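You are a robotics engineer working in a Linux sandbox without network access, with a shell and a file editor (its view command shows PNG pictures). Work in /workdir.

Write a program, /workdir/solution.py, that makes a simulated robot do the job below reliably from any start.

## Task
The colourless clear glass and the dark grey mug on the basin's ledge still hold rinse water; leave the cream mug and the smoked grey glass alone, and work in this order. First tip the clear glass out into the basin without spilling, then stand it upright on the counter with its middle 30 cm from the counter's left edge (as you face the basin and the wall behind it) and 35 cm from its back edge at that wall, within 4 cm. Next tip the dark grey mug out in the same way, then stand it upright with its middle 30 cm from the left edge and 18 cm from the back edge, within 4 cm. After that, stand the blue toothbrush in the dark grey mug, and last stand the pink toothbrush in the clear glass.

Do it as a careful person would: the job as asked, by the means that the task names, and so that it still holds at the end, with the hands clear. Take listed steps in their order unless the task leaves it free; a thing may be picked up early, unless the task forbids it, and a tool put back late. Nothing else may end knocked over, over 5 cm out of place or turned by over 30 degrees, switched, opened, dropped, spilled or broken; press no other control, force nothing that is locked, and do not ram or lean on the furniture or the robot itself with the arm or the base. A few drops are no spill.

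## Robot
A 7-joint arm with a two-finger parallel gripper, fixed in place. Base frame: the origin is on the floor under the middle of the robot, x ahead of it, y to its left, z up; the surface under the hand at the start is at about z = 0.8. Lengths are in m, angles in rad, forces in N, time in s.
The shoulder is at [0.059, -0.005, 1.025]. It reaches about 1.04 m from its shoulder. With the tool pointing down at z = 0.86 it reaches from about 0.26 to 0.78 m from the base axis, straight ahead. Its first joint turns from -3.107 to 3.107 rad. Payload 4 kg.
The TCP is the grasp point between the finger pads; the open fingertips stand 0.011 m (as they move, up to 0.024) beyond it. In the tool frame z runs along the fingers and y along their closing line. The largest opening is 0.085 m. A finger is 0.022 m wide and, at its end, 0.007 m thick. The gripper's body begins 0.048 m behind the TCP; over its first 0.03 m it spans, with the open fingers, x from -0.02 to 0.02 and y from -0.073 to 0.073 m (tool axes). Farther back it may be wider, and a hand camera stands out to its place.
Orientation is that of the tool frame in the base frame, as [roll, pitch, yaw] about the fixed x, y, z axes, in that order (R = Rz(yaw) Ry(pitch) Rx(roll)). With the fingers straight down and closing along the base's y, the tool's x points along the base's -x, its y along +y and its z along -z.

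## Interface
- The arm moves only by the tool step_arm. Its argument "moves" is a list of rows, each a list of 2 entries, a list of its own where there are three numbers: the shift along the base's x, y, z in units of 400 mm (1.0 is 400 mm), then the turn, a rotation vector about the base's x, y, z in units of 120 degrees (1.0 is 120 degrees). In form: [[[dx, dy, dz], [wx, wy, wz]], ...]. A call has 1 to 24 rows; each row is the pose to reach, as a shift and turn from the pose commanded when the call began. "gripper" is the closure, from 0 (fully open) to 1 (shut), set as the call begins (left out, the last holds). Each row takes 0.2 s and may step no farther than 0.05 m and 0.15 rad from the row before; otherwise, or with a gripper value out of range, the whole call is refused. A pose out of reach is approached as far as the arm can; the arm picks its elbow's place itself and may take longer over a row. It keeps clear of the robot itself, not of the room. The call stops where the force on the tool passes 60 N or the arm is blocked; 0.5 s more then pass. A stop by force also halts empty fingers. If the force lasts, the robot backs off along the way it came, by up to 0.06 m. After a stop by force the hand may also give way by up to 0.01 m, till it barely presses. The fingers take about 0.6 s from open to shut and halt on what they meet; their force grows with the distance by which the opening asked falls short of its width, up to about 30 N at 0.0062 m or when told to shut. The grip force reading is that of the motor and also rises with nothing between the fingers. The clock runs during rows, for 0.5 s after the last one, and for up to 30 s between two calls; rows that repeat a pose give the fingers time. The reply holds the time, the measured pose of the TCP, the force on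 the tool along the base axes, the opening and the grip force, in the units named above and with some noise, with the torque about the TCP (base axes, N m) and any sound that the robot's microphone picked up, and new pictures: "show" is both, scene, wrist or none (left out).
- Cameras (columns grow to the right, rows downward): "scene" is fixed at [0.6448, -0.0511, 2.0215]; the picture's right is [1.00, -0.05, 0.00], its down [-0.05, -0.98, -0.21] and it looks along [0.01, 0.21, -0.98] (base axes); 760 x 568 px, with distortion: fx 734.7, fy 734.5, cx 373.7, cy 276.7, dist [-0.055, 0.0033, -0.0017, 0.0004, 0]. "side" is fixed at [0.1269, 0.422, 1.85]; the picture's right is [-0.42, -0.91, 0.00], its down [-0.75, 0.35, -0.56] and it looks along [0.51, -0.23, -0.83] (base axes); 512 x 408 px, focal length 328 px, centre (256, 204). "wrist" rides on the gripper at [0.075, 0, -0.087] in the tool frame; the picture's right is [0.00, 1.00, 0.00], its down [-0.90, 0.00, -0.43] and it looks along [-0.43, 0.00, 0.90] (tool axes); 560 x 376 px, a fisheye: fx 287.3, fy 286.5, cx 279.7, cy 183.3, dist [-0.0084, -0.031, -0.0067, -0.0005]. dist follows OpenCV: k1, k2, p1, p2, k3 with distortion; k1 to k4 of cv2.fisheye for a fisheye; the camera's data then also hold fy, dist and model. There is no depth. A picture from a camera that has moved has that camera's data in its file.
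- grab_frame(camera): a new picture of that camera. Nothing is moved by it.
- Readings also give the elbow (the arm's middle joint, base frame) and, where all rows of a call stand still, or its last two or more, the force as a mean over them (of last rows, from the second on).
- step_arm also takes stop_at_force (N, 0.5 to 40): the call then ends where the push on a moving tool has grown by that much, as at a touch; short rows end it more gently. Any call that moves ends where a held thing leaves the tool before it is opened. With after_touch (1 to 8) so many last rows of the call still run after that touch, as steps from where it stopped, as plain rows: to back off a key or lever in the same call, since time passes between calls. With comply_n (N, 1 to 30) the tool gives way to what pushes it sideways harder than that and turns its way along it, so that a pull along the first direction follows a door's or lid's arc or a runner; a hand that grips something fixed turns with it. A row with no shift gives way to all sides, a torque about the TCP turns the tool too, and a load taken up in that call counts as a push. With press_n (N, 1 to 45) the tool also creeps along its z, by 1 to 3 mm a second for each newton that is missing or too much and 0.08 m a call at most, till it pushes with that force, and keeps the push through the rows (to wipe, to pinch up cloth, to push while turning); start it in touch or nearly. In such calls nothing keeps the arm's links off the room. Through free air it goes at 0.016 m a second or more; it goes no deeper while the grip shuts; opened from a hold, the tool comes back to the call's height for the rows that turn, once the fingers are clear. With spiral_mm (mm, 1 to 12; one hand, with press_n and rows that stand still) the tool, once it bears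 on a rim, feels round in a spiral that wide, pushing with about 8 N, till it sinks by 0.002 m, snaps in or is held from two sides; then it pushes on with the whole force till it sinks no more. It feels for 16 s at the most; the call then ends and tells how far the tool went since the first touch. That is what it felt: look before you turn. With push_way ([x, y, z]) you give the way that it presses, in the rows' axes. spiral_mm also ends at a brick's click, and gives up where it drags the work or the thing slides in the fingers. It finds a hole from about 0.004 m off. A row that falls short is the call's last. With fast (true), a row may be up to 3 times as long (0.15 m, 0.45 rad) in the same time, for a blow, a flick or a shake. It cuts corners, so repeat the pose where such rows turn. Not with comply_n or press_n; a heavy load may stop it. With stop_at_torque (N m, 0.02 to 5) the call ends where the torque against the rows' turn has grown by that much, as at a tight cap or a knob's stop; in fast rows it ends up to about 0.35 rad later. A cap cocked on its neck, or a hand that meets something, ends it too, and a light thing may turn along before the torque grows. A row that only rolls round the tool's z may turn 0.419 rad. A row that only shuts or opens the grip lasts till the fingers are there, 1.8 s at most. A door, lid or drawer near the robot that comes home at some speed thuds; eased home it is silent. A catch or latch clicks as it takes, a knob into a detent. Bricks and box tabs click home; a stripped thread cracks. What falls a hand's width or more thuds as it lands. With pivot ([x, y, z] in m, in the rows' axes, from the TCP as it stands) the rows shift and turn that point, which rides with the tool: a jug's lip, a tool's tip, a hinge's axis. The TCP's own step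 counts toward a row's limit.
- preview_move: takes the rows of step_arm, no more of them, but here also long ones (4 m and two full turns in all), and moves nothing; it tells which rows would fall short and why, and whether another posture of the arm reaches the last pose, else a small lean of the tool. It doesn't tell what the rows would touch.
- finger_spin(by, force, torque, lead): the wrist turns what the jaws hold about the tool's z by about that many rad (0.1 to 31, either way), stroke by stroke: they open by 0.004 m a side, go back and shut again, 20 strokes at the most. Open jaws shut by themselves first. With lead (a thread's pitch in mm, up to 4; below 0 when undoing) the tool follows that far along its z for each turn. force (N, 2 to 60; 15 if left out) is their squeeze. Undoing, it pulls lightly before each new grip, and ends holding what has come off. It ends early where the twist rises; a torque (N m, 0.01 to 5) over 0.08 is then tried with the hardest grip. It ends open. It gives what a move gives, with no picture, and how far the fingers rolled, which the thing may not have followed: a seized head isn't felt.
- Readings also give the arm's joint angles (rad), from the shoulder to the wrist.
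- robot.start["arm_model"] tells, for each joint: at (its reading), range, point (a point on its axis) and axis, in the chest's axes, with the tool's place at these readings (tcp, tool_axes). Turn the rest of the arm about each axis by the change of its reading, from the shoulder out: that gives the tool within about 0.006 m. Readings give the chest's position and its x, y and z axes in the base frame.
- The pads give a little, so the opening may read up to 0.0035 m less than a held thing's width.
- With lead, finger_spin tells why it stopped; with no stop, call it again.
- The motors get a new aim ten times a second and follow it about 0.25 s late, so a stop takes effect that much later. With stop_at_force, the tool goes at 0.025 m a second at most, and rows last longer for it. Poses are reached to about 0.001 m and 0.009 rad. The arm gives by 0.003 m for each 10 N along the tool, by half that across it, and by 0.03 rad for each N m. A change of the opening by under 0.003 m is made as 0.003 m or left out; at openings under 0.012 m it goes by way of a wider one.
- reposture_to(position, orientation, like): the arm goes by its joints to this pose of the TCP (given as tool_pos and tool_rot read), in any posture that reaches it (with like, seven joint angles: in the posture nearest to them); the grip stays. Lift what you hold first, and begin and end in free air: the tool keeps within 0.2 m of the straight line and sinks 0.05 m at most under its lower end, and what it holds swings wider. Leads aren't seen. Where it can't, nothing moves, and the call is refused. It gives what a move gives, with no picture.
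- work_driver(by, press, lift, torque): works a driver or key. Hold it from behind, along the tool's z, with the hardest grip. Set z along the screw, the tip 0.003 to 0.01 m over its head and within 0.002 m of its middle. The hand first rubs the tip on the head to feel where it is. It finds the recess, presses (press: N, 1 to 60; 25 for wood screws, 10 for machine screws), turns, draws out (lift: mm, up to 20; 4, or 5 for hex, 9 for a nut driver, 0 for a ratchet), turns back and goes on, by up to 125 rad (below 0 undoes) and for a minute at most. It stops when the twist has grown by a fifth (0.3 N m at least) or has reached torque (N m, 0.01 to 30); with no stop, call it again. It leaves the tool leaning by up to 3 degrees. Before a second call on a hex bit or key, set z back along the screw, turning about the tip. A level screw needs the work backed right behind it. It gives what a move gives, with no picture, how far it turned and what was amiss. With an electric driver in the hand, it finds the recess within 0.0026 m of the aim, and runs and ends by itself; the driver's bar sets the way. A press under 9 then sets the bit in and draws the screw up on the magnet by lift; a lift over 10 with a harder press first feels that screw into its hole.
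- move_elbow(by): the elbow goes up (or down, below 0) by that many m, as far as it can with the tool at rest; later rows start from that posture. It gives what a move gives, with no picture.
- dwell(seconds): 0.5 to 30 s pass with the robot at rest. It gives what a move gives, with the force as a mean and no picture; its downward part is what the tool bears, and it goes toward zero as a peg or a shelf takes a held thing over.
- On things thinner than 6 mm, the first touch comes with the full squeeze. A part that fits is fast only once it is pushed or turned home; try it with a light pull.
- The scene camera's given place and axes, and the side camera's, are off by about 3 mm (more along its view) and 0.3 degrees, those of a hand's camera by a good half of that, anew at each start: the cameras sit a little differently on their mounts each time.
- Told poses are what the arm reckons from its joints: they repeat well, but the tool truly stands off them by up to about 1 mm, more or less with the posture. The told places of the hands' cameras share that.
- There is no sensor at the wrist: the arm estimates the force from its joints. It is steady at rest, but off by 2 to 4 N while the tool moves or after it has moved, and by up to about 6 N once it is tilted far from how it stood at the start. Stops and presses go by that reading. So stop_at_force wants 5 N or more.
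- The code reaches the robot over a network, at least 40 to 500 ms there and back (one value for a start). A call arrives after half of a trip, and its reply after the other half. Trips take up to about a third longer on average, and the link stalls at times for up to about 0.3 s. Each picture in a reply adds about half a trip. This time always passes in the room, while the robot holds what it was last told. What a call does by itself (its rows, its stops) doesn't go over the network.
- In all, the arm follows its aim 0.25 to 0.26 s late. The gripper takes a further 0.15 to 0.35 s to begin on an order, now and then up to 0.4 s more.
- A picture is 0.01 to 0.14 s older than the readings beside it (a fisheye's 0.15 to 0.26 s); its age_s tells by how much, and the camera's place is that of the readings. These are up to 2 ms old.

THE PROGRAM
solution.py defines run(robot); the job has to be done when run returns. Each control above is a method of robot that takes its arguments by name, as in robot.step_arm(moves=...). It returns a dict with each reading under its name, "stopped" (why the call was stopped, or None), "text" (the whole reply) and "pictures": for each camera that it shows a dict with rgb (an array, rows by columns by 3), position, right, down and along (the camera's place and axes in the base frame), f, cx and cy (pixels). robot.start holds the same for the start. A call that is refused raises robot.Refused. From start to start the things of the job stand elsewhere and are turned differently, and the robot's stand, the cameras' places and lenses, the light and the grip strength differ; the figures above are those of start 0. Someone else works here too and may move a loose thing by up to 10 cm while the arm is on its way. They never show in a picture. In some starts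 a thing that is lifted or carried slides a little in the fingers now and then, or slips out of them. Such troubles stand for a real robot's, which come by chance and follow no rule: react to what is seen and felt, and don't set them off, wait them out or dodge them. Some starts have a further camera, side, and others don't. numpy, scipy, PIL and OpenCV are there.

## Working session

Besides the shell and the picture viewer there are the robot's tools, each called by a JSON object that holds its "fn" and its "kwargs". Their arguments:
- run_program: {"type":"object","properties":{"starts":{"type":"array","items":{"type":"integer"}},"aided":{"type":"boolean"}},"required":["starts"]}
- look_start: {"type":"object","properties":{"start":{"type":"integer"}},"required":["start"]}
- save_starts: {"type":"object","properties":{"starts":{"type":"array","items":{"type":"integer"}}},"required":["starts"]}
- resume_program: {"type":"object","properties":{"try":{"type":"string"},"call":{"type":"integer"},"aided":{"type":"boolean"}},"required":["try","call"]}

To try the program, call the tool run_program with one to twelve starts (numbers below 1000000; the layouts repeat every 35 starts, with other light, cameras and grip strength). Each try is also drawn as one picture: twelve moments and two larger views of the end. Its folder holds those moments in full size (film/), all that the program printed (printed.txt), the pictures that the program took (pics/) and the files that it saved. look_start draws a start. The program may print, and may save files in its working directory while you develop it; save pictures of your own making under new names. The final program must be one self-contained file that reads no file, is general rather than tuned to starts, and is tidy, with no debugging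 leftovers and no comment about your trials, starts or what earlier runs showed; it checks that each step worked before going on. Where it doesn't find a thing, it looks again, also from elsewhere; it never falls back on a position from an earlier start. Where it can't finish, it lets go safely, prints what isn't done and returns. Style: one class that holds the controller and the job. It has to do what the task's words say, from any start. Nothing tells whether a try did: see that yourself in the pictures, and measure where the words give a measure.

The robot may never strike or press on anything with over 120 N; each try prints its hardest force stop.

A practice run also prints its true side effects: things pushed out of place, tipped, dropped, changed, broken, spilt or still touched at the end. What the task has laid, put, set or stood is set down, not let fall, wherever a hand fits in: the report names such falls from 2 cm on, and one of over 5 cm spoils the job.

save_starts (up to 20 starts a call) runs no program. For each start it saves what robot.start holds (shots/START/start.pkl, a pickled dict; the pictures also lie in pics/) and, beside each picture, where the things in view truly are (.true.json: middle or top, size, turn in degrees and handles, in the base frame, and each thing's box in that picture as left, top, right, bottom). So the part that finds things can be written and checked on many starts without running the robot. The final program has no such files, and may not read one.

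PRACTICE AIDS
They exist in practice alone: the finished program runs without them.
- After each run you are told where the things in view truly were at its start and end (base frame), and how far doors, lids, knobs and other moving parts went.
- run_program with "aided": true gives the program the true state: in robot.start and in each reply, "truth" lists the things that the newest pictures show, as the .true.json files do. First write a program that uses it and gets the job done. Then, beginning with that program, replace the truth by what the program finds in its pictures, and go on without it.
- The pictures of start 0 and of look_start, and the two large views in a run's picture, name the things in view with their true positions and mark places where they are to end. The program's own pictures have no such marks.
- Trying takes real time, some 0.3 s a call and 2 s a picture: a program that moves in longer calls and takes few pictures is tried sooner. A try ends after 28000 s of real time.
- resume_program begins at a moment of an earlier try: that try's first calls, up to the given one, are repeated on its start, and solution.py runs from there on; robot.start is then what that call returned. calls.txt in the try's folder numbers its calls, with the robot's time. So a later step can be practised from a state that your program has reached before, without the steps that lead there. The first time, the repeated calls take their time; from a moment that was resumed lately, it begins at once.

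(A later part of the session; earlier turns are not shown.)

```bash
cd /workdir; cut -c1-220 runs/008_start10/log.txt | sed -n '30,64p'; for s in 16 17 25 8 28 12 6; do echo == $s; grep -E "stopped|reach|REFUSED|held|recheck \[ *-?0\.0*[1-9]" runs/008_start$s/log.txt | cut -c1-210; grep -o 'ez[0-9.]*' runs/008_start$s/log.txt | sort | head -1; done
```

```text
26 tip_out/carry/glide t35 [-0.089 -0.447  0.978] F [ 2  0 -3] w68.0 q [-0.2  1.   0.   1.  -0.  -0.1 -0. ] ez1.24 
27 tip_out/carry/glide t38 [-0.272 -0.568  0.991] F [ 2 -1 -3] w68.0 q [-0.9  0.9 -0.5  1.5  0.6 -0.3 -0. ] ez1.30 
28 tip_out/carry/glide t44 [-0.255 -0.53   0.99 ] F [ 1  0 -4] w68.0 q [-1.   1.  -0.8  1.6 -0.  -0.4 -0.6] ez1.27 
29 tip_out/carry/glide t49 [-0.242 -0.543  1.006] F [ 1  1 -5] w68.0 q [-1.1  1.1 -1.1  1.5 -0.4 -0.4 -1. ] ez1.21 
30 tip_out t51 [-0.242 -0.543  1.006] F [ 1  1 -4] w68.0 q [-1.1  1.1 -1.1  1.5 -0.4 -0.4 -1. ] ez1.21 
31 tip_out/carry/glide t57 [-0.258 -0.533  0.986] F [ 0 -2 -1] w68.0 q [-1.   0.9 -0.7  1.6  0.1 -0.4 -0.5] ez1.27 
32 tip_out/carry/glide t62 [-0.274 -0.569  0.992] F [ 1  1 -3] w68.0 q [-0.9  0.9 -0.5  1.5  0.6 -0.3 -0.1] ez1.30 
33 stand_cup/swing t63 [-0.274 -0.441  1.043] F [ 1 -1 -3] w68.0 q [-0.7  0.7 -0.4  1.7  0.4 -0.4 -0. ] ez1.36 
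34 stand_cup/swing t65 [-0.305 -0.352  1.049] F [ 1  0 -3] w68.0 q [-0.4  0.5 -0.2  1.9  0.2 -0.6 -0. ] ez1.39 
35 stand_cup/swing t66 [-0.353 -0.299  1.011] F [ 2  0 -3] w68.0 q [-0.1  0.5  0.   2.1  0.1 -0.7 -0. ] ez1.40 
36 stand_cup/carry/glide t69 [-0.354 -0.3    0.858] F [ 1  0 -3] w68.0 q [-0.1  0.9  0.   2.2  0.  -1.1 -0. ] ez1.28 
37 stand_cup/touch_down/glide t71 [-0.353 -0.3    0.839] F [ 1 -1  0] w68.0 q [-0.1  1.   0.   2.2  0.  -1.2 -0. ] ez1.26 ['stopped in row 9: the force on the tool changed by as much as was asked; the commanded pos']
38 stand_cup/grip t73 [-0.353 -0.3    0.839] F [ 1 -1  0] w85.1 q [-0.1  1.   0.   2.2  0.  -1.2 -0. ] ez1.26 
39 stand_cup/shift/glide t76 [-0.443 -0.291  0.969] F [ 2 -1 -2] w85.1 q [-0.2  0.5  0.   2.4  0.1 -1.  -0. ] ez1.39 
40 settle_cup/picture pic wrist
   cup clear glass [-0.35  -0.301  0.8  ]
41 take_cup/grip t78 [-0.443 -0.29   0.968] F [ 2 -1 -2] w85.1 q [-0.2  0.5  0.   2.4  0.1 -1.  -0. ] ez1.39 
42 take_cup/swing t80 [-0.291 -0.416  0.972] F [0 0 0] w85.1 q [-0.1  0.7  0.2  1.8  0.1 -0.5 -0.2] ez1.35 
43 take_cup/swing t83 [-0.192 -0.524  1.045] F [-1 -3 -1] w85.1 q [-0.1  0.8  0.4  1.2 -0.   0.  -0.3] ez1.31 
44 take_cup/glide t84 [-0.165 -0.538  1.   ] F [ 0 -2 -2] w85.1 q [-0.1  0.9  0.4  1.2 -0.   0.  -0.3] ez1.27 
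45 take_cup/picture pic wrist
   cup dark grey mug [-0.0676 -0.5948  0.922 ]
46 take_cup/glide t86 [-0.127 -0.561  0.965] F [ 2 -2 -2] w85.1 q [-0.2  1.1  0.4  0.9 -0.   0.1 -0.3] ez1.22 
47 take_cup/picture pic wrist
   cup dark grey mug [-0.0676 -0.5948  0.922 ]
48 take_cup/glide t91 [-0.07  -0.592  0.945] F [-1 -1 -2] w85.1 q [-0.3  1.3  0.3  0.4  0.1  0.3 -0.4] ez1.13 
49 take_cup/grip t93 [-0.07  -0.592  0.945] F [ 0 -1 -2] w80.2 q [-0.3  1.3  0.3  0.4  0.1  0.3 -0.4] ez1.13 
50 tip_out/carry/glide t96 [-0.096 -0.573  0.949] F [ 1 -2 -6] w80.2 q [-0.2  1.2  0.3  0.7  0.1  0.2 -0.4] ez1.18 
Traceback (most recent call last):
  File "solution.py", line 724, in run
    try: job.work()
         ~~~~~~~~^^
  File "solution.py", line 634, in work
    self.tip_out()
    ~~~~~~~~~~~~^^
== 16
22 stand_cup/touch_down/glide t63 [-0.369 -0.311  0.84 ] F [ 0 -2  2] w69.2 q [-1.1  1.   0.   2.  -0.  -1.  -0. ] ez1.26 ['stopped in row 10: the force on the tool changed by as much as was asked; the commande
47 stand_cup/touch_down/glide t134 [-0.183 -0.289  0.822] F [3 0 2] w80.1 q [-0.9  1.4  0.2  0.6  1.1  0.8 -1.8] ez1.09 ['stopped in row 10: the force on the tool changed by as much as was asked; the commanded 
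   held (array([-0.0316,  0.    ,  0.0207]), array([1., 0., 0.])) true [-0.0312 -0.0005  0.0169] [ 0.9936 -0.0003 -0.1128]
   held (array([-0.0316,  0.    ,  0.0207]), array([1., 0., 0.])) true [-0.0301  0.0004  0.0166] [ 0.993  -0.0019 -0.1177]
   held (array([-0.0318, -0.    ,  0.0213]), array([1., 0., 0.])) true [-0.0307 -0.0005  0.0178] [ 0.9942  0.0105 -0.1066]
   held (array([-0.0318, -0.    ,  0.0213]), array([1., 0., 0.])) true [-0.0317 -0.0001  0.018 ] [ 0.9951  0.0034 -0.0987]
ez0.90
== 17
22 stand_cup/touch_down/glide t73 [-0.356 -0.307  0.833] F [2 0 2] w66.0 q [ 0.5  1.  -0.   2.2 -0.1 -1.2  0. ] ez1.26 ['stopped in row 12: the force on the tool changed by as much as was asked; the commanded p
48 stand_cup/touch_down/glide t150 [-0.182 -0.291  0.824] F [-1  1 -2] w78.7 q [ 0.7  1.4  0.1  0.5  1.1  1.2 -1.8] ez1.08 ['stopped in row 10: the force on the tool changed by as much as was asked; the command
67 put_brush_in/swing t198 [-0.535 -0.301  0.973] F [-1  1  1] w0.0 q [ 0.8  0.4  0.1  1.7  0.2  0.9 -0. ] ez1.42 ['stopped: the held thing left the tool; the commanded pose is now the measured one']
   held (array([-0.0442,  0.    ,  0.0206]), array([1., 0., 0.])) true [-0.0443  0.0009  0.017 ] [ 0.9939  0.0125 -0.11  ]
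   held (array([-0.0442,  0.    ,  0.0206]), array([1., 0., 0.])) true [-0.0451 -0.0005  0.0166] [ 0.995  -0.0016 -0.0997]
   held (array([-0.0323, -0.    ,  0.0216]), array([ 1., -0.,  0.])) true [-0.0318  0.0001  0.0178] [ 0.9921  0.0057 -0.125 ]
   held (array([-0.0323, -0.    ,  0.0216]), array([ 1., -0.,  0.])) true [-0.0323  0.0001  0.0177] [ 0.9947  0.0206 -0.1003]
ez0.87
== 25
21 stand_cup/touch_down/glide t64 [-0.356 -0.307  0.835] F [-1 -1  1] w66.5 q [-0.3  1.7 -1.3  2.1  3.   1.4 -1.7] ez0.99 ['stopped in row 12: the force on the tool changed by as much as was asked; the commande
46 stand_cup/touch_down/glide t125 [-0.182 -0.292  0.822] F [-1 -2  1] w76.7 q [ 0.7  1.4  0.1  0.5  1.1  1.2 -1.9] ez1.08 ['stopped in row 11: the force on the tool changed by as much as was asked; the command
   held (array([-0.0442,  0.    ,  0.063 ]), array([ 0.809 ,  0.    , -0.5878])) true [-0.0551 -0.0041  0.0418] [ 0.9004  0.0609 -0.4309]
69 put_brush_in/glide t162 [-0.195 -0.276  1.076] F [-2 -1  0] w10.0 q [ 0.4  1.1  0.   0.  -0.   1.5 -0.1] ez1.22 ['out of reach, approached as far as the arm can: row 7 (row 7: joint 4 at its end (1 is at ']
74 lay_brush_down/touch_down/glide t171 [-0.657 -0.2    0.835] F [ 0  1 -1] w10.0 q [ 0.9  1.1 -0.   1.  -0.   1.7 -0.1] ez1.23 ['stopped in row 11: the force on the tool changed by as much as was asked; the co
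75 lay_brush_down/touch_down/glide t172 [-0.657 -0.2    0.834] F [1 1 0] w10.0 q [ 0.9  1.1 -0.   1.  -0.   1.7 -0.1] ez1.23 ['stopped in row 2: the force on the tool changed by as much as was asked; the comman
77 rise/shift/glide t175 [-0.637 -0.179  0.944] F [-2  1 -1] w28.0 q [ 0.9  1.  -0.   0.7 -0.   2.1 -0.1] ez1.24 ['out of reach, approached as far as the arm can: row 7 (row 7: joint 6 at its end (1 is at ']
   held (array([-0.0322, -0.    ,  0.0211]), array([1., 0., 0.])) true [-0.0325 -0.0002  0.0169] [ 0.9933  0.0348 -0.1101]
   held (array([-0.0322, -0.    ,  0.0211]), array([1., 0., 0.])) true [-0.032   0.0001  0.0168] [ 0.9936  0.0261 -0.1096]
   held (array([-0.0324, -0.    ,  0.016 ]), array([ 1., -0.,  0.])) true [-0.0333  0.0012  0.0156] [ 0.9998  0.0162 -0.0107]
   held (array([-0.0324, -0.    ,  0.016 ]), array([ 1., -0.,  0.])) true [-0.0335  0.0005  0.0151] [ 1.      0.0036 -0.0004]
ez0.86
== 8
22 stand_cup/touch_down/glide t64 [-0.356 -0.307  0.839] F [1 2 2] w69.2 q [ 0.5  1.  -0.   2.2 -0.1 -1.2  0. ] ez1.26 ['stopped in row 10: the force on the tool changed by as much as was asked; the commanded p
48 stand_cup/touch_down/glide t138 [-0.183 -0.292  0.823] F [2 0 2] w79.0 q [ 0.7  1.4  0.1  0.5  1.1  1.2 -1.8] ez1.08 ['stopped in row 10: the force on the tool changed by as much as was asked; the commanded 
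   held (array([-0.0327,  0.    ,  0.0209]), array([1., 0., 0.])) true [-0.032  -0.0004  0.0166] [ 0.9918 -0.0178 -0.1265]
   held (array([-0.0327,  0.    ,  0.0209]), array([1., 0., 0.])) true [-0.0326 -0.0004  0.017 ] [ 0.9926 -0.0163 -0.1202]
   held (array([-0.0323, -0.    ,  0.0213]), array([1., 0., 0.])) true [-0.0319  0.      0.0181] [ 0.9962 -0.0104 -0.0863]
   held (array([-0.0323, -0.    ,  0.0213]), array([1., 0., 0.])) true [-0.0324  0.0003  0.017 ] [ 0.9921  0.0071 -0.1253]
ez0.87
== 28
23 stand_cup/touch_down/glide t66 [-0.372 -0.301  0.834] F [ 0 -1 -1] w67.3 q [ 0.7  1.  -0.   2.  -0.5 -1.1  0.1] ez1.25 ['stopped in row 12: the force on the tool changed by as much as was asked; the commande
49 stand_cup/touch_down/glide t132 [-0.182 -0.299  0.821] F [ 0 -2 -1] w79.2 q [ 0.8  1.5  0.1  0.5  1.1  1.1 -1.8] ez1.07 ['stopped in row 10: the force on the tool changed by as much as was asked; the command
   held (array([-0.0318,  0.    ,  0.0207]), array([1., 0., 0.])) true [-0.032   0.0013  0.0166] [ 0.993  -0.0088 -0.1178]
   held (array([-0.0318,  0.    ,  0.0207]), array([1., 0., 0.])) true [-0.0319  0.0006  0.0168] [ 0.9946 -0.0237 -0.1006]
   held (array([-0.0319, -0.    ,  0.0215]), array([1., 0., 0.])) true [-0.0327 -0.0001  0.0177] [ 0.9932  0.004  -0.1167]
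   held (array([-0.0319, -0.    ,  0.0215]), array([1., 0., 0.])) true [-0.0323  0.0001  0.0184] [ 0.995   0.0081 -0.0998]
ez0.87
== 12
21 stand_cup/touch_down/glide t67 [-0.36  -0.313  0.839] F [ 1 -1  2] w67.6 q [-0.2  1.6 -1.3  2.1  3.   1.5 -1.7] ez1.00 ['stopped in row 11: the force on the tool changed by as much as was asked; the commande
46 stand_cup/touch_down/glide t131 [-0.182 -0.287  0.823] F [ 2 -1  3] w79.2 q [ 0.8  1.5  0.1  0.4  1.1  1.2 -1.8] ez1.07 ['stopped in row 10: the force on the tool changed by as much as was asked; the command
   held (array([-0.0198, -0.    ,  0.018 ]), array([0.9781, 0.    , 0.2079])) true [-0.0182  0.0001  0.0147] [0.9932 0.0064 0.1166]
   held (array([-0.0198, -0.    ,  0.018 ]), array([0.9781, 0.    , 0.2079])) true [-0.0181  0.0005  0.0139] [ 0.9953 -0.0098  0.0966]
   held (array([-0.0322, -0.    ,  0.021 ]), array([1., 0., 0.])) true [-0.0324 -0.0006  0.0174] [ 0.9944  0.0059 -0.1056]
   held (array([-0.0322, -0.    ,  0.021 ]), array([1., 0., 0.])) true [-0.0325  0.0001  0.0174] [ 0.9959  0.0159 -0.0886]
ez0.86
== 6
21 stand_cup/touch_down/glide t57 [-0.356 -0.307  0.838] F [0 2 3] w68.0 q [-0.3  1.6 -1.3  2.1  3.   1.4 -1.7] ez1.00 ['stopped in row 10: the force on the tool changed by as much as was asked; the commanded p
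46 stand_cup/touch_down/glide t119 [-0.182 -0.292  0.824] F [4 2 2] w79.6 q [ 0.7  1.4  0.1  0.5  1.1  1.2 -1.9] ez1.08 ['stopped in row 10: the force on the tool changed by as much as was asked; the commanded 
   held (array([-0.032 ,  0.    ,  0.0208]), array([1., 0., 0.])) true [-0.0321 -0.0004  0.0163] [ 0.9935  0.0104 -0.113 ]
   held (array([-0.032 ,  0.    ,  0.0208]), array([1., 0., 0.])) true [-0.0326  0.0006  0.0165] [ 0.9948  0.0021 -0.1017]
   held (array([-0.0316, -0.    ,  0.0215]), array([1., 0., 0.])) true [-0.0323 -0.      0.0172] [ 0.9938  0.0047 -0.111 ]
   held (array([-0.0316, -0.    ,  0.0215]), array([1., 0., 0.])) true [-0.0315 -0.0002  0.0178] [ 0.9954 -0.0086 -0.0951]
ez0.86
```

```bash
cd /workdir; cut -c1-150 runs/008_start12/log.txt | sed -n '1,66p' | grep -v -e pic -e '  cup'; echo; cut -c1-150 runs/008_start16/log.txt | sed -n '30,62p' | grep -v -e pic -e '  cup'
```

```text
1 locate_vanity/survey/swing t7 [-0.601 -0.505  1.178] F [ 0 -1  1] w85.2 q [ 1.5 -0.2  0.6  1.7  0.5  1.4  0.6] ez1.44 
2 locate_vanity/survey/swing t14 [-0.62 -0.38  1.13] F [-1 -1  1] w85.2 q [ 1.1 -0.1 -0.   2.   0.8  1.1 -1.5] ez1.44 
4 take_cup/grip t15 [-0.62 -0.38  1.13] F [-1 -1  1] w85.2 q [ 1.1 -0.1 -0.   2.   0.8  1.1 -1.5] ez1.44 
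5 take_cup/swing t18 [-0.386 -0.329  1.144] F [ 2 -2  3] w85.2 q [ 0.9  0.5  0.   1.4  1.   1.1 -1.6] ez1.40 
6 take_cup/swing t21 [-0.172 -0.415  1.061] F [ 0 -3  2] w85.2 q [ 0.7  1.   0.1  0.8  1.2  1.2 -1.7] ez1.24 
7 take_cup/glide t22 [-0.149 -0.434  1.016] F [ 0 -2  2] w85.2 q [ 0.6  1.1  0.1  0.8  1.2  1.1 -1.7] ez1.22 
9 take_cup/glide t24 [-0.115 -0.462  0.982] F [ 1 -3  2] w85.2 q [ 0.5  1.2  0.1  0.7  1.2  1.1 -1.7] ez1.18 
11 take_cup/glide t28 [-0.064 -0.504  0.96 ] F [1 0 2] w85.2 q [ 0.4  1.3  0.1  0.4  1.2  1.1 -1.6] ez1.13 
12 take_cup/grip t30 [-0.064 -0.503  0.96 ] F [ 0 -2  3] w67.6 q [ 0.4  1.3  0.1  0.4  1.2  1.1 -1.6] ez1.13 
13 tip_out/carry/glide t32 [-0.088 -0.483  0.979] F [ 2 -3  0] w67.6 q [ 0.5  1.2  0.1  0.6  1.2  1.1 -1.6] ez1.16 
14 tip_out/carry/glide t36 [-0.273 -0.57   0.991] F [ 0 -4  0] w67.6 q [-0.2  0.6 -0.4  2.1  3.   0.7 -2.8] ez1.37 
15 tip_out/carry/glide t41 [-0.263 -0.528  0.988] F [ 1 -4  0] w67.6 q [-0.6  1.3 -1.5  2.   2.6  1.3 -3. ] ez1.14 
16 tip_out/carry/glide t46 [-0.248 -0.538  1.005] F [ 1 -2 -1] w67.6 q [-0.3  2.  -2.3  2.   2.9  1.7 -3.1] ez0.86 
17 tip_out t49 [-0.249 -0.537  1.005] F [ 1 -1  0] w67.6 q [-0.3  2.  -2.3  2.   2.9  1.7 -3.1] ez0.86 
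18 tip_out/carry/glide t54 [-0.267 -0.531  0.987] F [ 1 -2 -1] w67.6 q [-0.5  1.7 -1.9  2.   2.7  1.5 -2.2] ez0.98 
19 tip_out/carry/glide t59 [-0.272 -0.57   0.99 ] F [ 1 -2  1] w67.6 q [-0.7  1.4 -1.6  2.   2.6  1.3 -1.5] ez1.11 
20 stand_cup/carry/glide t64 [-0.36  -0.313  0.859] F [ 1 -2  0] w67.6 q [-0.2  1.6 -1.4  2.1  2.9  1.5 -1.7] ez1.02 
21 stand_cup/touch_down/glide t67 [-0.36  -0.313  0.839] F [ 1 -1  2] w67.6 q [-0.2  1.6 -1.3  2.1  3.   1.5 -1.7] ez1.00 ['stopped in row 11: the for
22 stand_cup/grip t68 [-0.361 -0.314  0.839] F [ 0 -1  3] w85.2 q [-0.2  1.6 -1.3  2.1  3.   1.5 -1.7] ez1.00 
23 stand_cup/shift/glide t72 [-0.445 -0.346  0.968] F [ 0 -2  2] w85.2 q [-0.2  1.4 -1.6  2.4  2.6  1.7 -1.8] ez1.11 
25 take_cup/grip t73 [-0.444 -0.346  0.968] F [ 0 -2  2] w85.2 q [-0.2  1.4 -1.6  2.4  2.6  1.7 -1.8] ez1.11 
26 take_cup/swing t76 [-0.323 -0.426  0.99 ] F [ 1 -2  3] w85.2 q [ 0.1  0.9 -1.   1.8  2.1  1.5 -1.8] ez1.28 
27 take_cup/swing t78 [-0.249 -0.514  1.053] F [ 1 -3  1] w85.2 q [ 0.3  0.8 -0.5  1.3  1.6  1.4 -1.7] ez1.31 
28 take_cup/swing t80 [-0.168 -0.493  1.045] F [ 0 -2  1] w85.2 q [ 0.5  1.   0.1  0.8  1.1  1.2 -1.7] ez1.25 
29 take_cup/glide t82 [-0.147 -0.516  1.001] F [-1 -2  3] w85.2 q [ 0.5  1.1  0.1  0.8  1.1  1.1 -1.7] ez1.23 
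31 take_cup/glide t83 [-0.116 -0.546  0.965] F [ 0 -1  2] w85.2 q [ 0.4  1.2  0.1  0.7  1.1  1.1 -1.7] ez1.20 
33 take_cup/glide t88 [-0.07  -0.593  0.944] F [-1  0  2] w85.2 q [ 0.3  1.3  0.1  0.5  1.1  1.  -1.6] ez1.15 
34 take_cup/grip t89 [-0.07  -0.593  0.945] F [-1  0  2] w79.6 q [ 0.3  1.3  0.1  0.5  1.1  1.  -1.6] ez1.15 
35 tip_out/carry/glide t92 [-0.095 -0.573  0.963] F [ 1 -2 -2] w79.6 q [ 0.4  1.2  0.1  0.7  1.1  1.  -1.6] ez1.18 
36 tip_out/carry/glide t95 [-0.274 -0.569  0.973] F [ 0 -2 -1] w79.2 q [-0.2  0.6 -0.4  2.   2.9  0.6 -2.7] ez1.37 
37 tip_out/carry/glide t100 [-0.256 -0.513  0.981] F [ 0 -2 -2] w79.2 q [-0.5  1.3 -1.5  2.   2.6  1.3 -2.9] ez1.13 
38 tip_out/carry/glide t105 [-0.236 -0.526  1.012] F [ 1 -2 -1] w79.2 q [-0.3  2.  -2.4  1.9  2.9  1.6 -3.1] ez0.87 
39 tip_out t108 [-0.236 -0.526  1.012] F [ 2 -2  0] w79.2 q [-0.3  2.  -2.4  1.9  2.9  1.6 -3.1] ez0.87 
40 tip_out/carry/glide t113 [-0.26  -0.518  0.976] F [ 1 -2 -1] w79.2 q [-0.5  1.7 -1.9  2.   2.7  1.6 -2.2] ez0.98 
41 tip_out/carry/glide t118 [-0.274 -0.571  0.973] F [ 0 -3  0] w79.2 q [-0.7  1.4 -1.6  2.   2.5  1.3 -1.4] ez1.10 
42 stand_cup/swing t121 [-0.196 -0.567  1.061] F [ 0 -2 -1] w79.2 q [-0.2  0.9 -1.   1.5  2.   1.2 -1.5] ez1.29 
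43 stand_cup/swing t123 [-0.168 -0.509  1.124] F [ 1 -2  0] w79.2 q [ 0.3  0.9 -0.5  0.9  1.6  1.3 -1.5] ez1.30 
44 stand_cup/swing t126 [-0.183 -0.286  0.995] F [ 0 -3 -1] w79.2 q [ 0.8  1.3  0.1  0.4  1.1  1.3 -1.5] ez1.15 
45 stand_cup/carry/glide t128 [-0.182 -0.286  0.843] F [ 1 -3 -1] w79.2 q [ 0.8  1.4  0.1  0.5  1.1  1.2 -1.8] ez1.08 
46 stand_cup/touch_down/glide t131 [-0.182 -0.287  0.823] F [ 2 -1  3] w79.2 q [ 0.8  1.5  0.1  0.4  1.1  1.2 -1.8] ez1.07 ['stopped in row 10: the fo
47 stand_cup/grip t132 [-0.182 -0.287  0.823] F [ 1 -2  3] w85.2 q [ 0.8  1.5  0.1  0.5  1.1  1.2 -1.8] ez1.07 
48 stand_cup/shift/glide t136 [-0.257 -0.238  0.953] F [ 1 -2  3] w85.2 q [ 0.9  1.2  0.1  0.6  1.   1.3 -1.7] ez1.17 
50 measure_brush/swing t139 [-0.33  -0.25   0.996] F [ 1 -2  2] w85.2 q [ 0.9  0.8  0.1  1.2  1.   1.  -1.6] ez1.31 
51 measure_brush/swing t141 [-0.467 -0.291  1.006] F [ 0 -2  2] w85.2 q [ 0.9  0.4  0.   1.8  0.9  0.7 -1.4] ez1.41 
52 measure_brush/swing t144 [-0.641 -0.367  0.978] F [-1  0  2] w85.2 q [ 0.9  0.  -0.1  2.3  0.9  0.4 -1.3] ez1.45 
54 measure_brush/glide t145 [-0.61  -0.44   0.978] F [ 1 -3  2] w85.2 q [ 0.7 -0.1  0.1  2.4  0.5  0.3 -0.7] ez1.44 
   brush blue toothbrush (array([-0.518 , -0.425 ,  0.8045]), array([ 0.7986, -0.6018,  0.    ]))
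56 take_brush/grip t148 [-0.61  -0.44   0.978] F [ 2 -3  3] w27.6 q [ 0.7 -0.1  0.1  2.4  0.5  0.3 -0.7] ez1.44 
57 take_brush/swing t150 [-0.546 -0.444  0.981] F [-1 -1  4] w27.6 q [ 0.7  0.1  0.2  2.   0.4  0.6 -1. ] ez1.44 

26 take_cup/grip t70 [-0.452 -0.348  0.97 ] F [ 0 -2  0] w85.2 q [-1.1  0.6  0.   2.3 -0.1 -0.9 -0. ] ez1.38 
27 take_cup/swing t73 [-0.39  -0.285  0.963] F [ 1 -2  0] w85.2 q [-1.1  0.6  0.   1.9  0.3 -0.3 -0.5] ez1.38 
28 take_cup/swing t76 [-0.285 -0.365  0.969] F [ 2 -2  0] w85.2 q [-1.1  0.7  0.1  1.4  0.7  0.3 -1.1] ez1.35 
29 take_cup/swing t78 [-0.193 -0.518  1.045] F [ 3 -2  0] w85.2 q [-1.1  0.9  0.1  1.   1.2  0.9 -1.6] ez1.29 
30 take_cup/glide t80 [-0.167 -0.535  1.001] F [ 2 -1  1] w85.2 q [-1.2  1.   0.1  1.   1.2  0.8 -1.7] ez1.26 
32 take_cup/glide t82 [-0.13  -0.559  0.965] F [ 3 -1  1] w85.2 q [-1.2  1.1  0.1  0.8  1.2  0.8 -1.6] ez1.21 
34 take_cup/glide t87 [-0.075 -0.596  0.944] F [3 0 1] w85.2 q [-1.3  1.3  0.1  0.5  1.1  0.8 -1.4] ez1.15 
35 take_cup/grip t89 [-0.076 -0.595  0.944] F [3 0 1] w80.1 q [-1.3  1.3  0.1  0.5  1.1  0.8 -1.4] ez1.15 
36 tip_out/carry/glide t91 [-0.1   -0.575  0.962] F [ 1 -2 -2] w80.1 q [-1.3  1.2  0.1  0.7  1.2  0.8 -1.5] ez1.19 
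37 tip_out/carry/glide t95 [-0.274 -0.57   0.973] F [ 1 -1 -3] w80.1 q [-2.   0.8 -0.6  1.8  2.9  0.5 -2.5] ez1.33 
38 tip_out/carry/glide t100 [-0.259 -0.512  0.981] F [ 0 -3 -1] w80.1 q [-2.1  1.3 -1.5  1.8  2.6  1.  -2.8] ez1.12 
39 tip_out/carry/glide t105 [-0.24  -0.523  1.012] F [ 1 -2 -2] w80.1 q [-2.   1.9 -2.3  1.7  2.8  1.4 -3.1] ez0.90 
40 tip_out t108 [-0.24  -0.523  1.012] F [ 1 -2 -2] w80.1 q [-2.   1.9 -2.3  1.7  2.8  1.4 -3.1] ez0.90 
41 tip_out/carry/glide t114 [-0.264 -0.517  0.975] F [ 1 -3 -2] w80.1 q [-2.1  1.6 -1.8  1.8  2.6  1.3 -2.2] ez1.01 
42 tip_out/carry/glide t119 [-0.274 -0.57   0.973] F [ 1 -2 -3] w80.1 q [-2.3  1.3 -1.5  1.8  2.4  0.9 -1.4] ez1.14 
43 stand_cup/swing t122 [-0.212 -0.548  1.113] F [ 1 -1 -1] w80.1 q [-1.8  0.8 -0.9  1.4  1.9  0.9 -1.4] ez1.32 
44 stand_cup/swing t124 [-0.185 -0.484  1.174] F [ 2 -1 -2] w80.1 q [-1.3  0.8 -0.4  1.   1.5  0.9 -1.4] ez1.33 
45 stand_cup/swing t128 [-0.182 -0.29   0.995] F [ 2 -1 -2] w80.1 q [-0.9  1.2  0.   0.6  1.1  1.  -1.5] ez1.18 
46 stand_cup/carry/glide t131 [-0.184 -0.287  0.842] F [ 4 -2 -2] w80.1 q [-0.9  1.4  0.2  0.6  1.1  0.8 -1.8] ez1.11 
47 stand_cup/touch_down/glide t134 [-0.183 -0.289  0.822] F [3 0 2] w80.1 q [-0.9  1.4  0.2  0.6  1.1  0.8 -1.8] ez1.09 ['stopped in row 10: the force
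48 stand_cup/grip t135 [-0.183 -0.289  0.822] F [3 0 2] w85.2 q [-0.9  1.4  0.2  0.6  1.1  0.8 -1.8] ez1.09 
49 stand_cup/shift/glide t139 [-0.267 -0.257  0.952] F [ 2 -1  1] w85.2 q [-0.7  1.1  0.2  0.9  1.1  0.9 -1.8] ez1.22 
51 measure_brush/swing t143 [-0.415 -0.36   0.968] F [ 1 -1  0] w85.2 q [-0.9  0.5  0.   1.6  0.8  0.6 -1.2] ez1.39 
52 measure_brush/swing t146 [-0.63  -0.432  0.978] F [ 1 -2  0] w85.2 q [-1.1  0.  -0.   2.3  0.5  0.2 -0.6] ez1.45 
54 measure_brush/glide t149 [-0.603 -0.509  0.978] F [ 2 -3  0] w85.2 q [-1.3  0.   0.1  2.3 -0.4  0.2  0.6] ez1.45 
```

```bash
cd /workdir; tail -5 runs/008_start10/calls.txt; sed -n 1,32p runs/008_start10/log.txt | cut -c1-170; grep -n "tip_out/carry" runs/008_start*/log.txt | awk -F: '{print $1, $3}' | cut -c1-140 | awk 'NR%12==7 || NR%12==1' | head -20
```

```text
36 85.7 s step_arm
37 85.9 s grab_frame
38 90.8 s step_arm
39 93.4 s step_arm
40 95.7 s step_arm
1 locate_vanity/survey/swing t6 [-0.648 -0.351  1.153] F [1 0 1] w85.1 q [-0.4 -0.1  0.3  1.7 -0.4  1.3 -0.7] ez1.44 
2 ['locate_vanity', 'survey', 'swing'] reposture_to REFUSED it found no way there; nothing moved
3 locate_vanity/survey/swing t9 [-0.642 -0.345  1.178] F [ 0  0 -1] w85.1 q [-0.5 -0.2  0.2  1.8 -0.5  1.1 -0.1] ez1.44 
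4 ['locate_vanity', 'survey', 'swing'] reposture_to REFUSED it found no way there; nothing moved
5 ['locate_vanity', 'survey', 'swing'] reposture_to REFUSED it found no way there; nothing moved
6 ['locate_vanity', 'survey', 'swing'] reposture_to REFUSED it found no way there; nothing moved
7 ['locate_vanity', 'survey', 'swing'] reposture_to REFUSED it found no way there; nothing moved
8 ['locate_vanity', 'survey', 'swing'] reposture_to REFUSED it found no way there; nothing moved
9 locate_vanity/survey/swing t12 [-0.641 -0.344  1.195] F [ 1  0 -1] w85.1 q [-0.6 -0.3  0.1  1.9 -0.6  1.   0.3] ez1.43 
10 locate_vanity/survey/swing t14 [-0.632 -0.356  1.179] F [1 0 0] w85.1 q [-0.8 -0.3  0.   2.  -0.7  1.   0.8] ez1.43 
11 ['locate_vanity', 'survey', 'swing'] reposture_to REFUSED it found no way there; nothing moved
12 ['locate_vanity', 'survey', 'swing'] reposture_to REFUSED it found no way there; nothing moved
13 ['locate_vanity', 'survey', 'swing'] reposture_to REFUSED it found no way there; nothing moved
14 ['locate_vanity', 'survey', 'swing'] reposture_to REFUSED it found no way there; nothing moved
15 locate_vanity/survey/swing t17 [-0.62 -0.38  1.13] F [0 0 0] w85.1 q [-0.5 -0.2  0.3  2.1 -0.7  0.8  1.1] ez1.44 
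16 locate_vanity/survey/picture pic wrist
   cup clear glass [-0.061 -0.467  0.922]
   cup dark grey mug [-0.0676 -0.5948  0.922 ]
17 take_cup/grip t19 [-0.62 -0.38  1.13] F [0 0 0] w85.1 q [-0.5 -0.2  0.3  2.1 -0.7  0.8  1.1] ez1.44 
18 take_cup/swing t21 [-0.428 -0.491  1.102] F [ 0 -1 -2] w85.1 q [-0.3  0.2  0.2  1.8 -0.4  0.3  0.6] ez1.43 
19 take_cup/swing t24 [-0.199 -0.43   1.061] F [ 1 -2 -1] w85.1 q [-0.3  0.7  0.   1.5  0.  -0.2 -0. ] ez1.35 
20 take_cup/glide t25 [-0.17  -0.437  1.015] F [-1 -2 -2] w85.1 q [-0.3  0.8  0.   1.4  0.  -0.3 -0. ] ez1.31 
21 take_cup/picture pic wrist
   cup clear glass [-0.061 -0.467  0.922]
22 take_cup/glide t27 [-0.127 -0.45   0.982] F [ 1 -2 -1] w85.1 q [-0.3  1.   0.   1.2  0.  -0.2 -0. ] ez1.27 
23 take_cup/picture pic wrist
   cup clear glass [-0.061 -0.467  0.922]
24 take_cup/glide t31 [-0.064 -0.466  0.961] F [ 0 -1 -1] w85.1 q [-0.3  1.1  0.   0.9  0.  -0.1 -0. ] ez1.20 
25 take_cup/grip t33 [-0.064 -0.466  0.961] F [ 0 -1 -1] w68.0 q [-0.3  1.1  0.   0.9  0.  -0.1 -0. ] ez1.20 
26 tip_out/carry/glide t35 [-0.089 -0.447  0.978] F [ 2  0 -3] w68.0 q [-0.2  1.   0.   1.  -0.  -0.1 -0. ] ez1.24 
27 tip_out/carry/glide t38 [-0.272 -0.568  0.991] F [ 2 -1 -3] w68.0 q [-0.9  0.9 -0.5  1.5  0.6 -0.3 -0. ] ez1.30 
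28 tip_out/carry/glide t44 [-0.255 -0.53   0.99 ] F [ 1  0 -4] w68.0 q [-1.   1.  -0.8  1.6 -0.  -0.4 -0.6] ez1.27 
runs/008_start10/log.txt 26 tip_out/carry/glide t35 [-0.089 -0.447  0.978] F [ 2  0 -3] w68.0 q [-0.2  1.   0.   1.  -0.  -0.1 -0. ] ez1.24 
runs/008_start10/log.txt 50 tip_out/carry/glide t96 [-0.096 -0.573  0.949] F [ 1 -2 -6] w80.2 q [-0.2  1.2  0.3  0.7  0.1  0.2 -0.4] ez1.18 
runs/008_start12/log.txt 19 tip_out/carry/glide t59 [-0.272 -0.57   0.99 ] F [ 1 -2  1] w67.6 q [-0.7  1.4 -1.6  2.   2.6  1.3 -1.5] ez1.11 
runs/008_start12/log.txt 41 tip_out/carry/glide t118 [-0.274 -0.571  0.973] F [ 0 -3  0] w79.2 q [-0.7  1.4 -1.6  2.   2.5  1.3 -1.4] ez1.10
runs/008_start16/log.txt 19 tip_out/carry/glide t54 [-0.273 -0.57   0.992] F [ 1 -2  0] w69.2 q [-1.6  0.7 -0.1  1.9  0.2 -0.6 -0.1] ez1.36 
runs/008_start16/log.txt 42 tip_out/carry/glide t119 [-0.274 -0.57   0.973] F [ 1 -2 -3] w80.1 q [-2.3  1.3 -1.5  1.8  2.4  0.9 -1.4] ez1.14
runs/008_start17/log.txt 19 tip_out/carry/glide t64 [-0.273 -0.57   0.99 ] F [ 1  1 -1] w66.3 q [ 0.3  0.6  0.5  2.1  0.2 -0.7 -0.4] ez1.37 
runs/008_start17/log.txt 43 tip_out/carry/glide t135 [-0.273 -0.57   0.974] F [ 1  1 -2] w79.7 q [-0.8  1.4 -1.7  2.   2.5  1.3 -1.4] ez1.10
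runs/008_start25/log.txt 19 tip_out/carry/glide t57 [-0.272 -0.57   0.991] F [ 0 -1  0] w67.3 q [-0.8  1.4 -1.6  2.   2.6  1.3 -1.5] ez1.11 
runs/008_start25/log.txt 41 tip_out/carry/glide t112 [-0.272 -0.57   0.973] F [-1  0 -1] w77.2 q [-0.8  1.4 -1.6  2.   2.5  1.3 -1.4] ez1.10
runs/008_start28/log.txt 20 tip_out/carry/glide t58 [-0.273 -0.57   0.992] F [-1 -2 -3] w67.3 q [ 0.2  0.6  0.1  2.  -0.  -0.7 -0. ] ez1.38 
runs/008_start28/log.txt 44 tip_out/carry/glide t119 [-0.273 -0.571  0.973] F [ 0  0 -5] w80.4 q [-0.6  1.4 -1.6  2.   2.5  1.3 -1.4] ez1.10
runs/008_start6/log.txt 19 tip_out/carry/glide t49 [-0.273 -0.57   0.99 ] F [3 3 2] w68.0 q [-0.8  1.4 -1.6  2.   2.6  1.3 -1.5] ez1.11 
runs/008_start6/log.txt 41 tip_out/carry/glide t106 [-0.274 -0.57   0.975] F [1 3 1] w79.6 q [-0.8  1.4 -1.6  2.   2.5  1.3 -1.4] ez1.11 
runs/008_start8/log.txt 19 tip_out/carry/glide t56 [-0.274 -0.57   0.991] F [0 2 0] w69.2 q [ 0.   0.6  0.1  2.1  0.  -0.7 -0.1] ez1.38 
runs/008_start8/log.txt 43 tip_out/carry/glide t123 [-0.274 -0.57   0.972] F [ 1  2 -3] w79.0 q [-0.8  1.4 -1.6  2.   2.5  1.3 -1.4] ez1.10 
```

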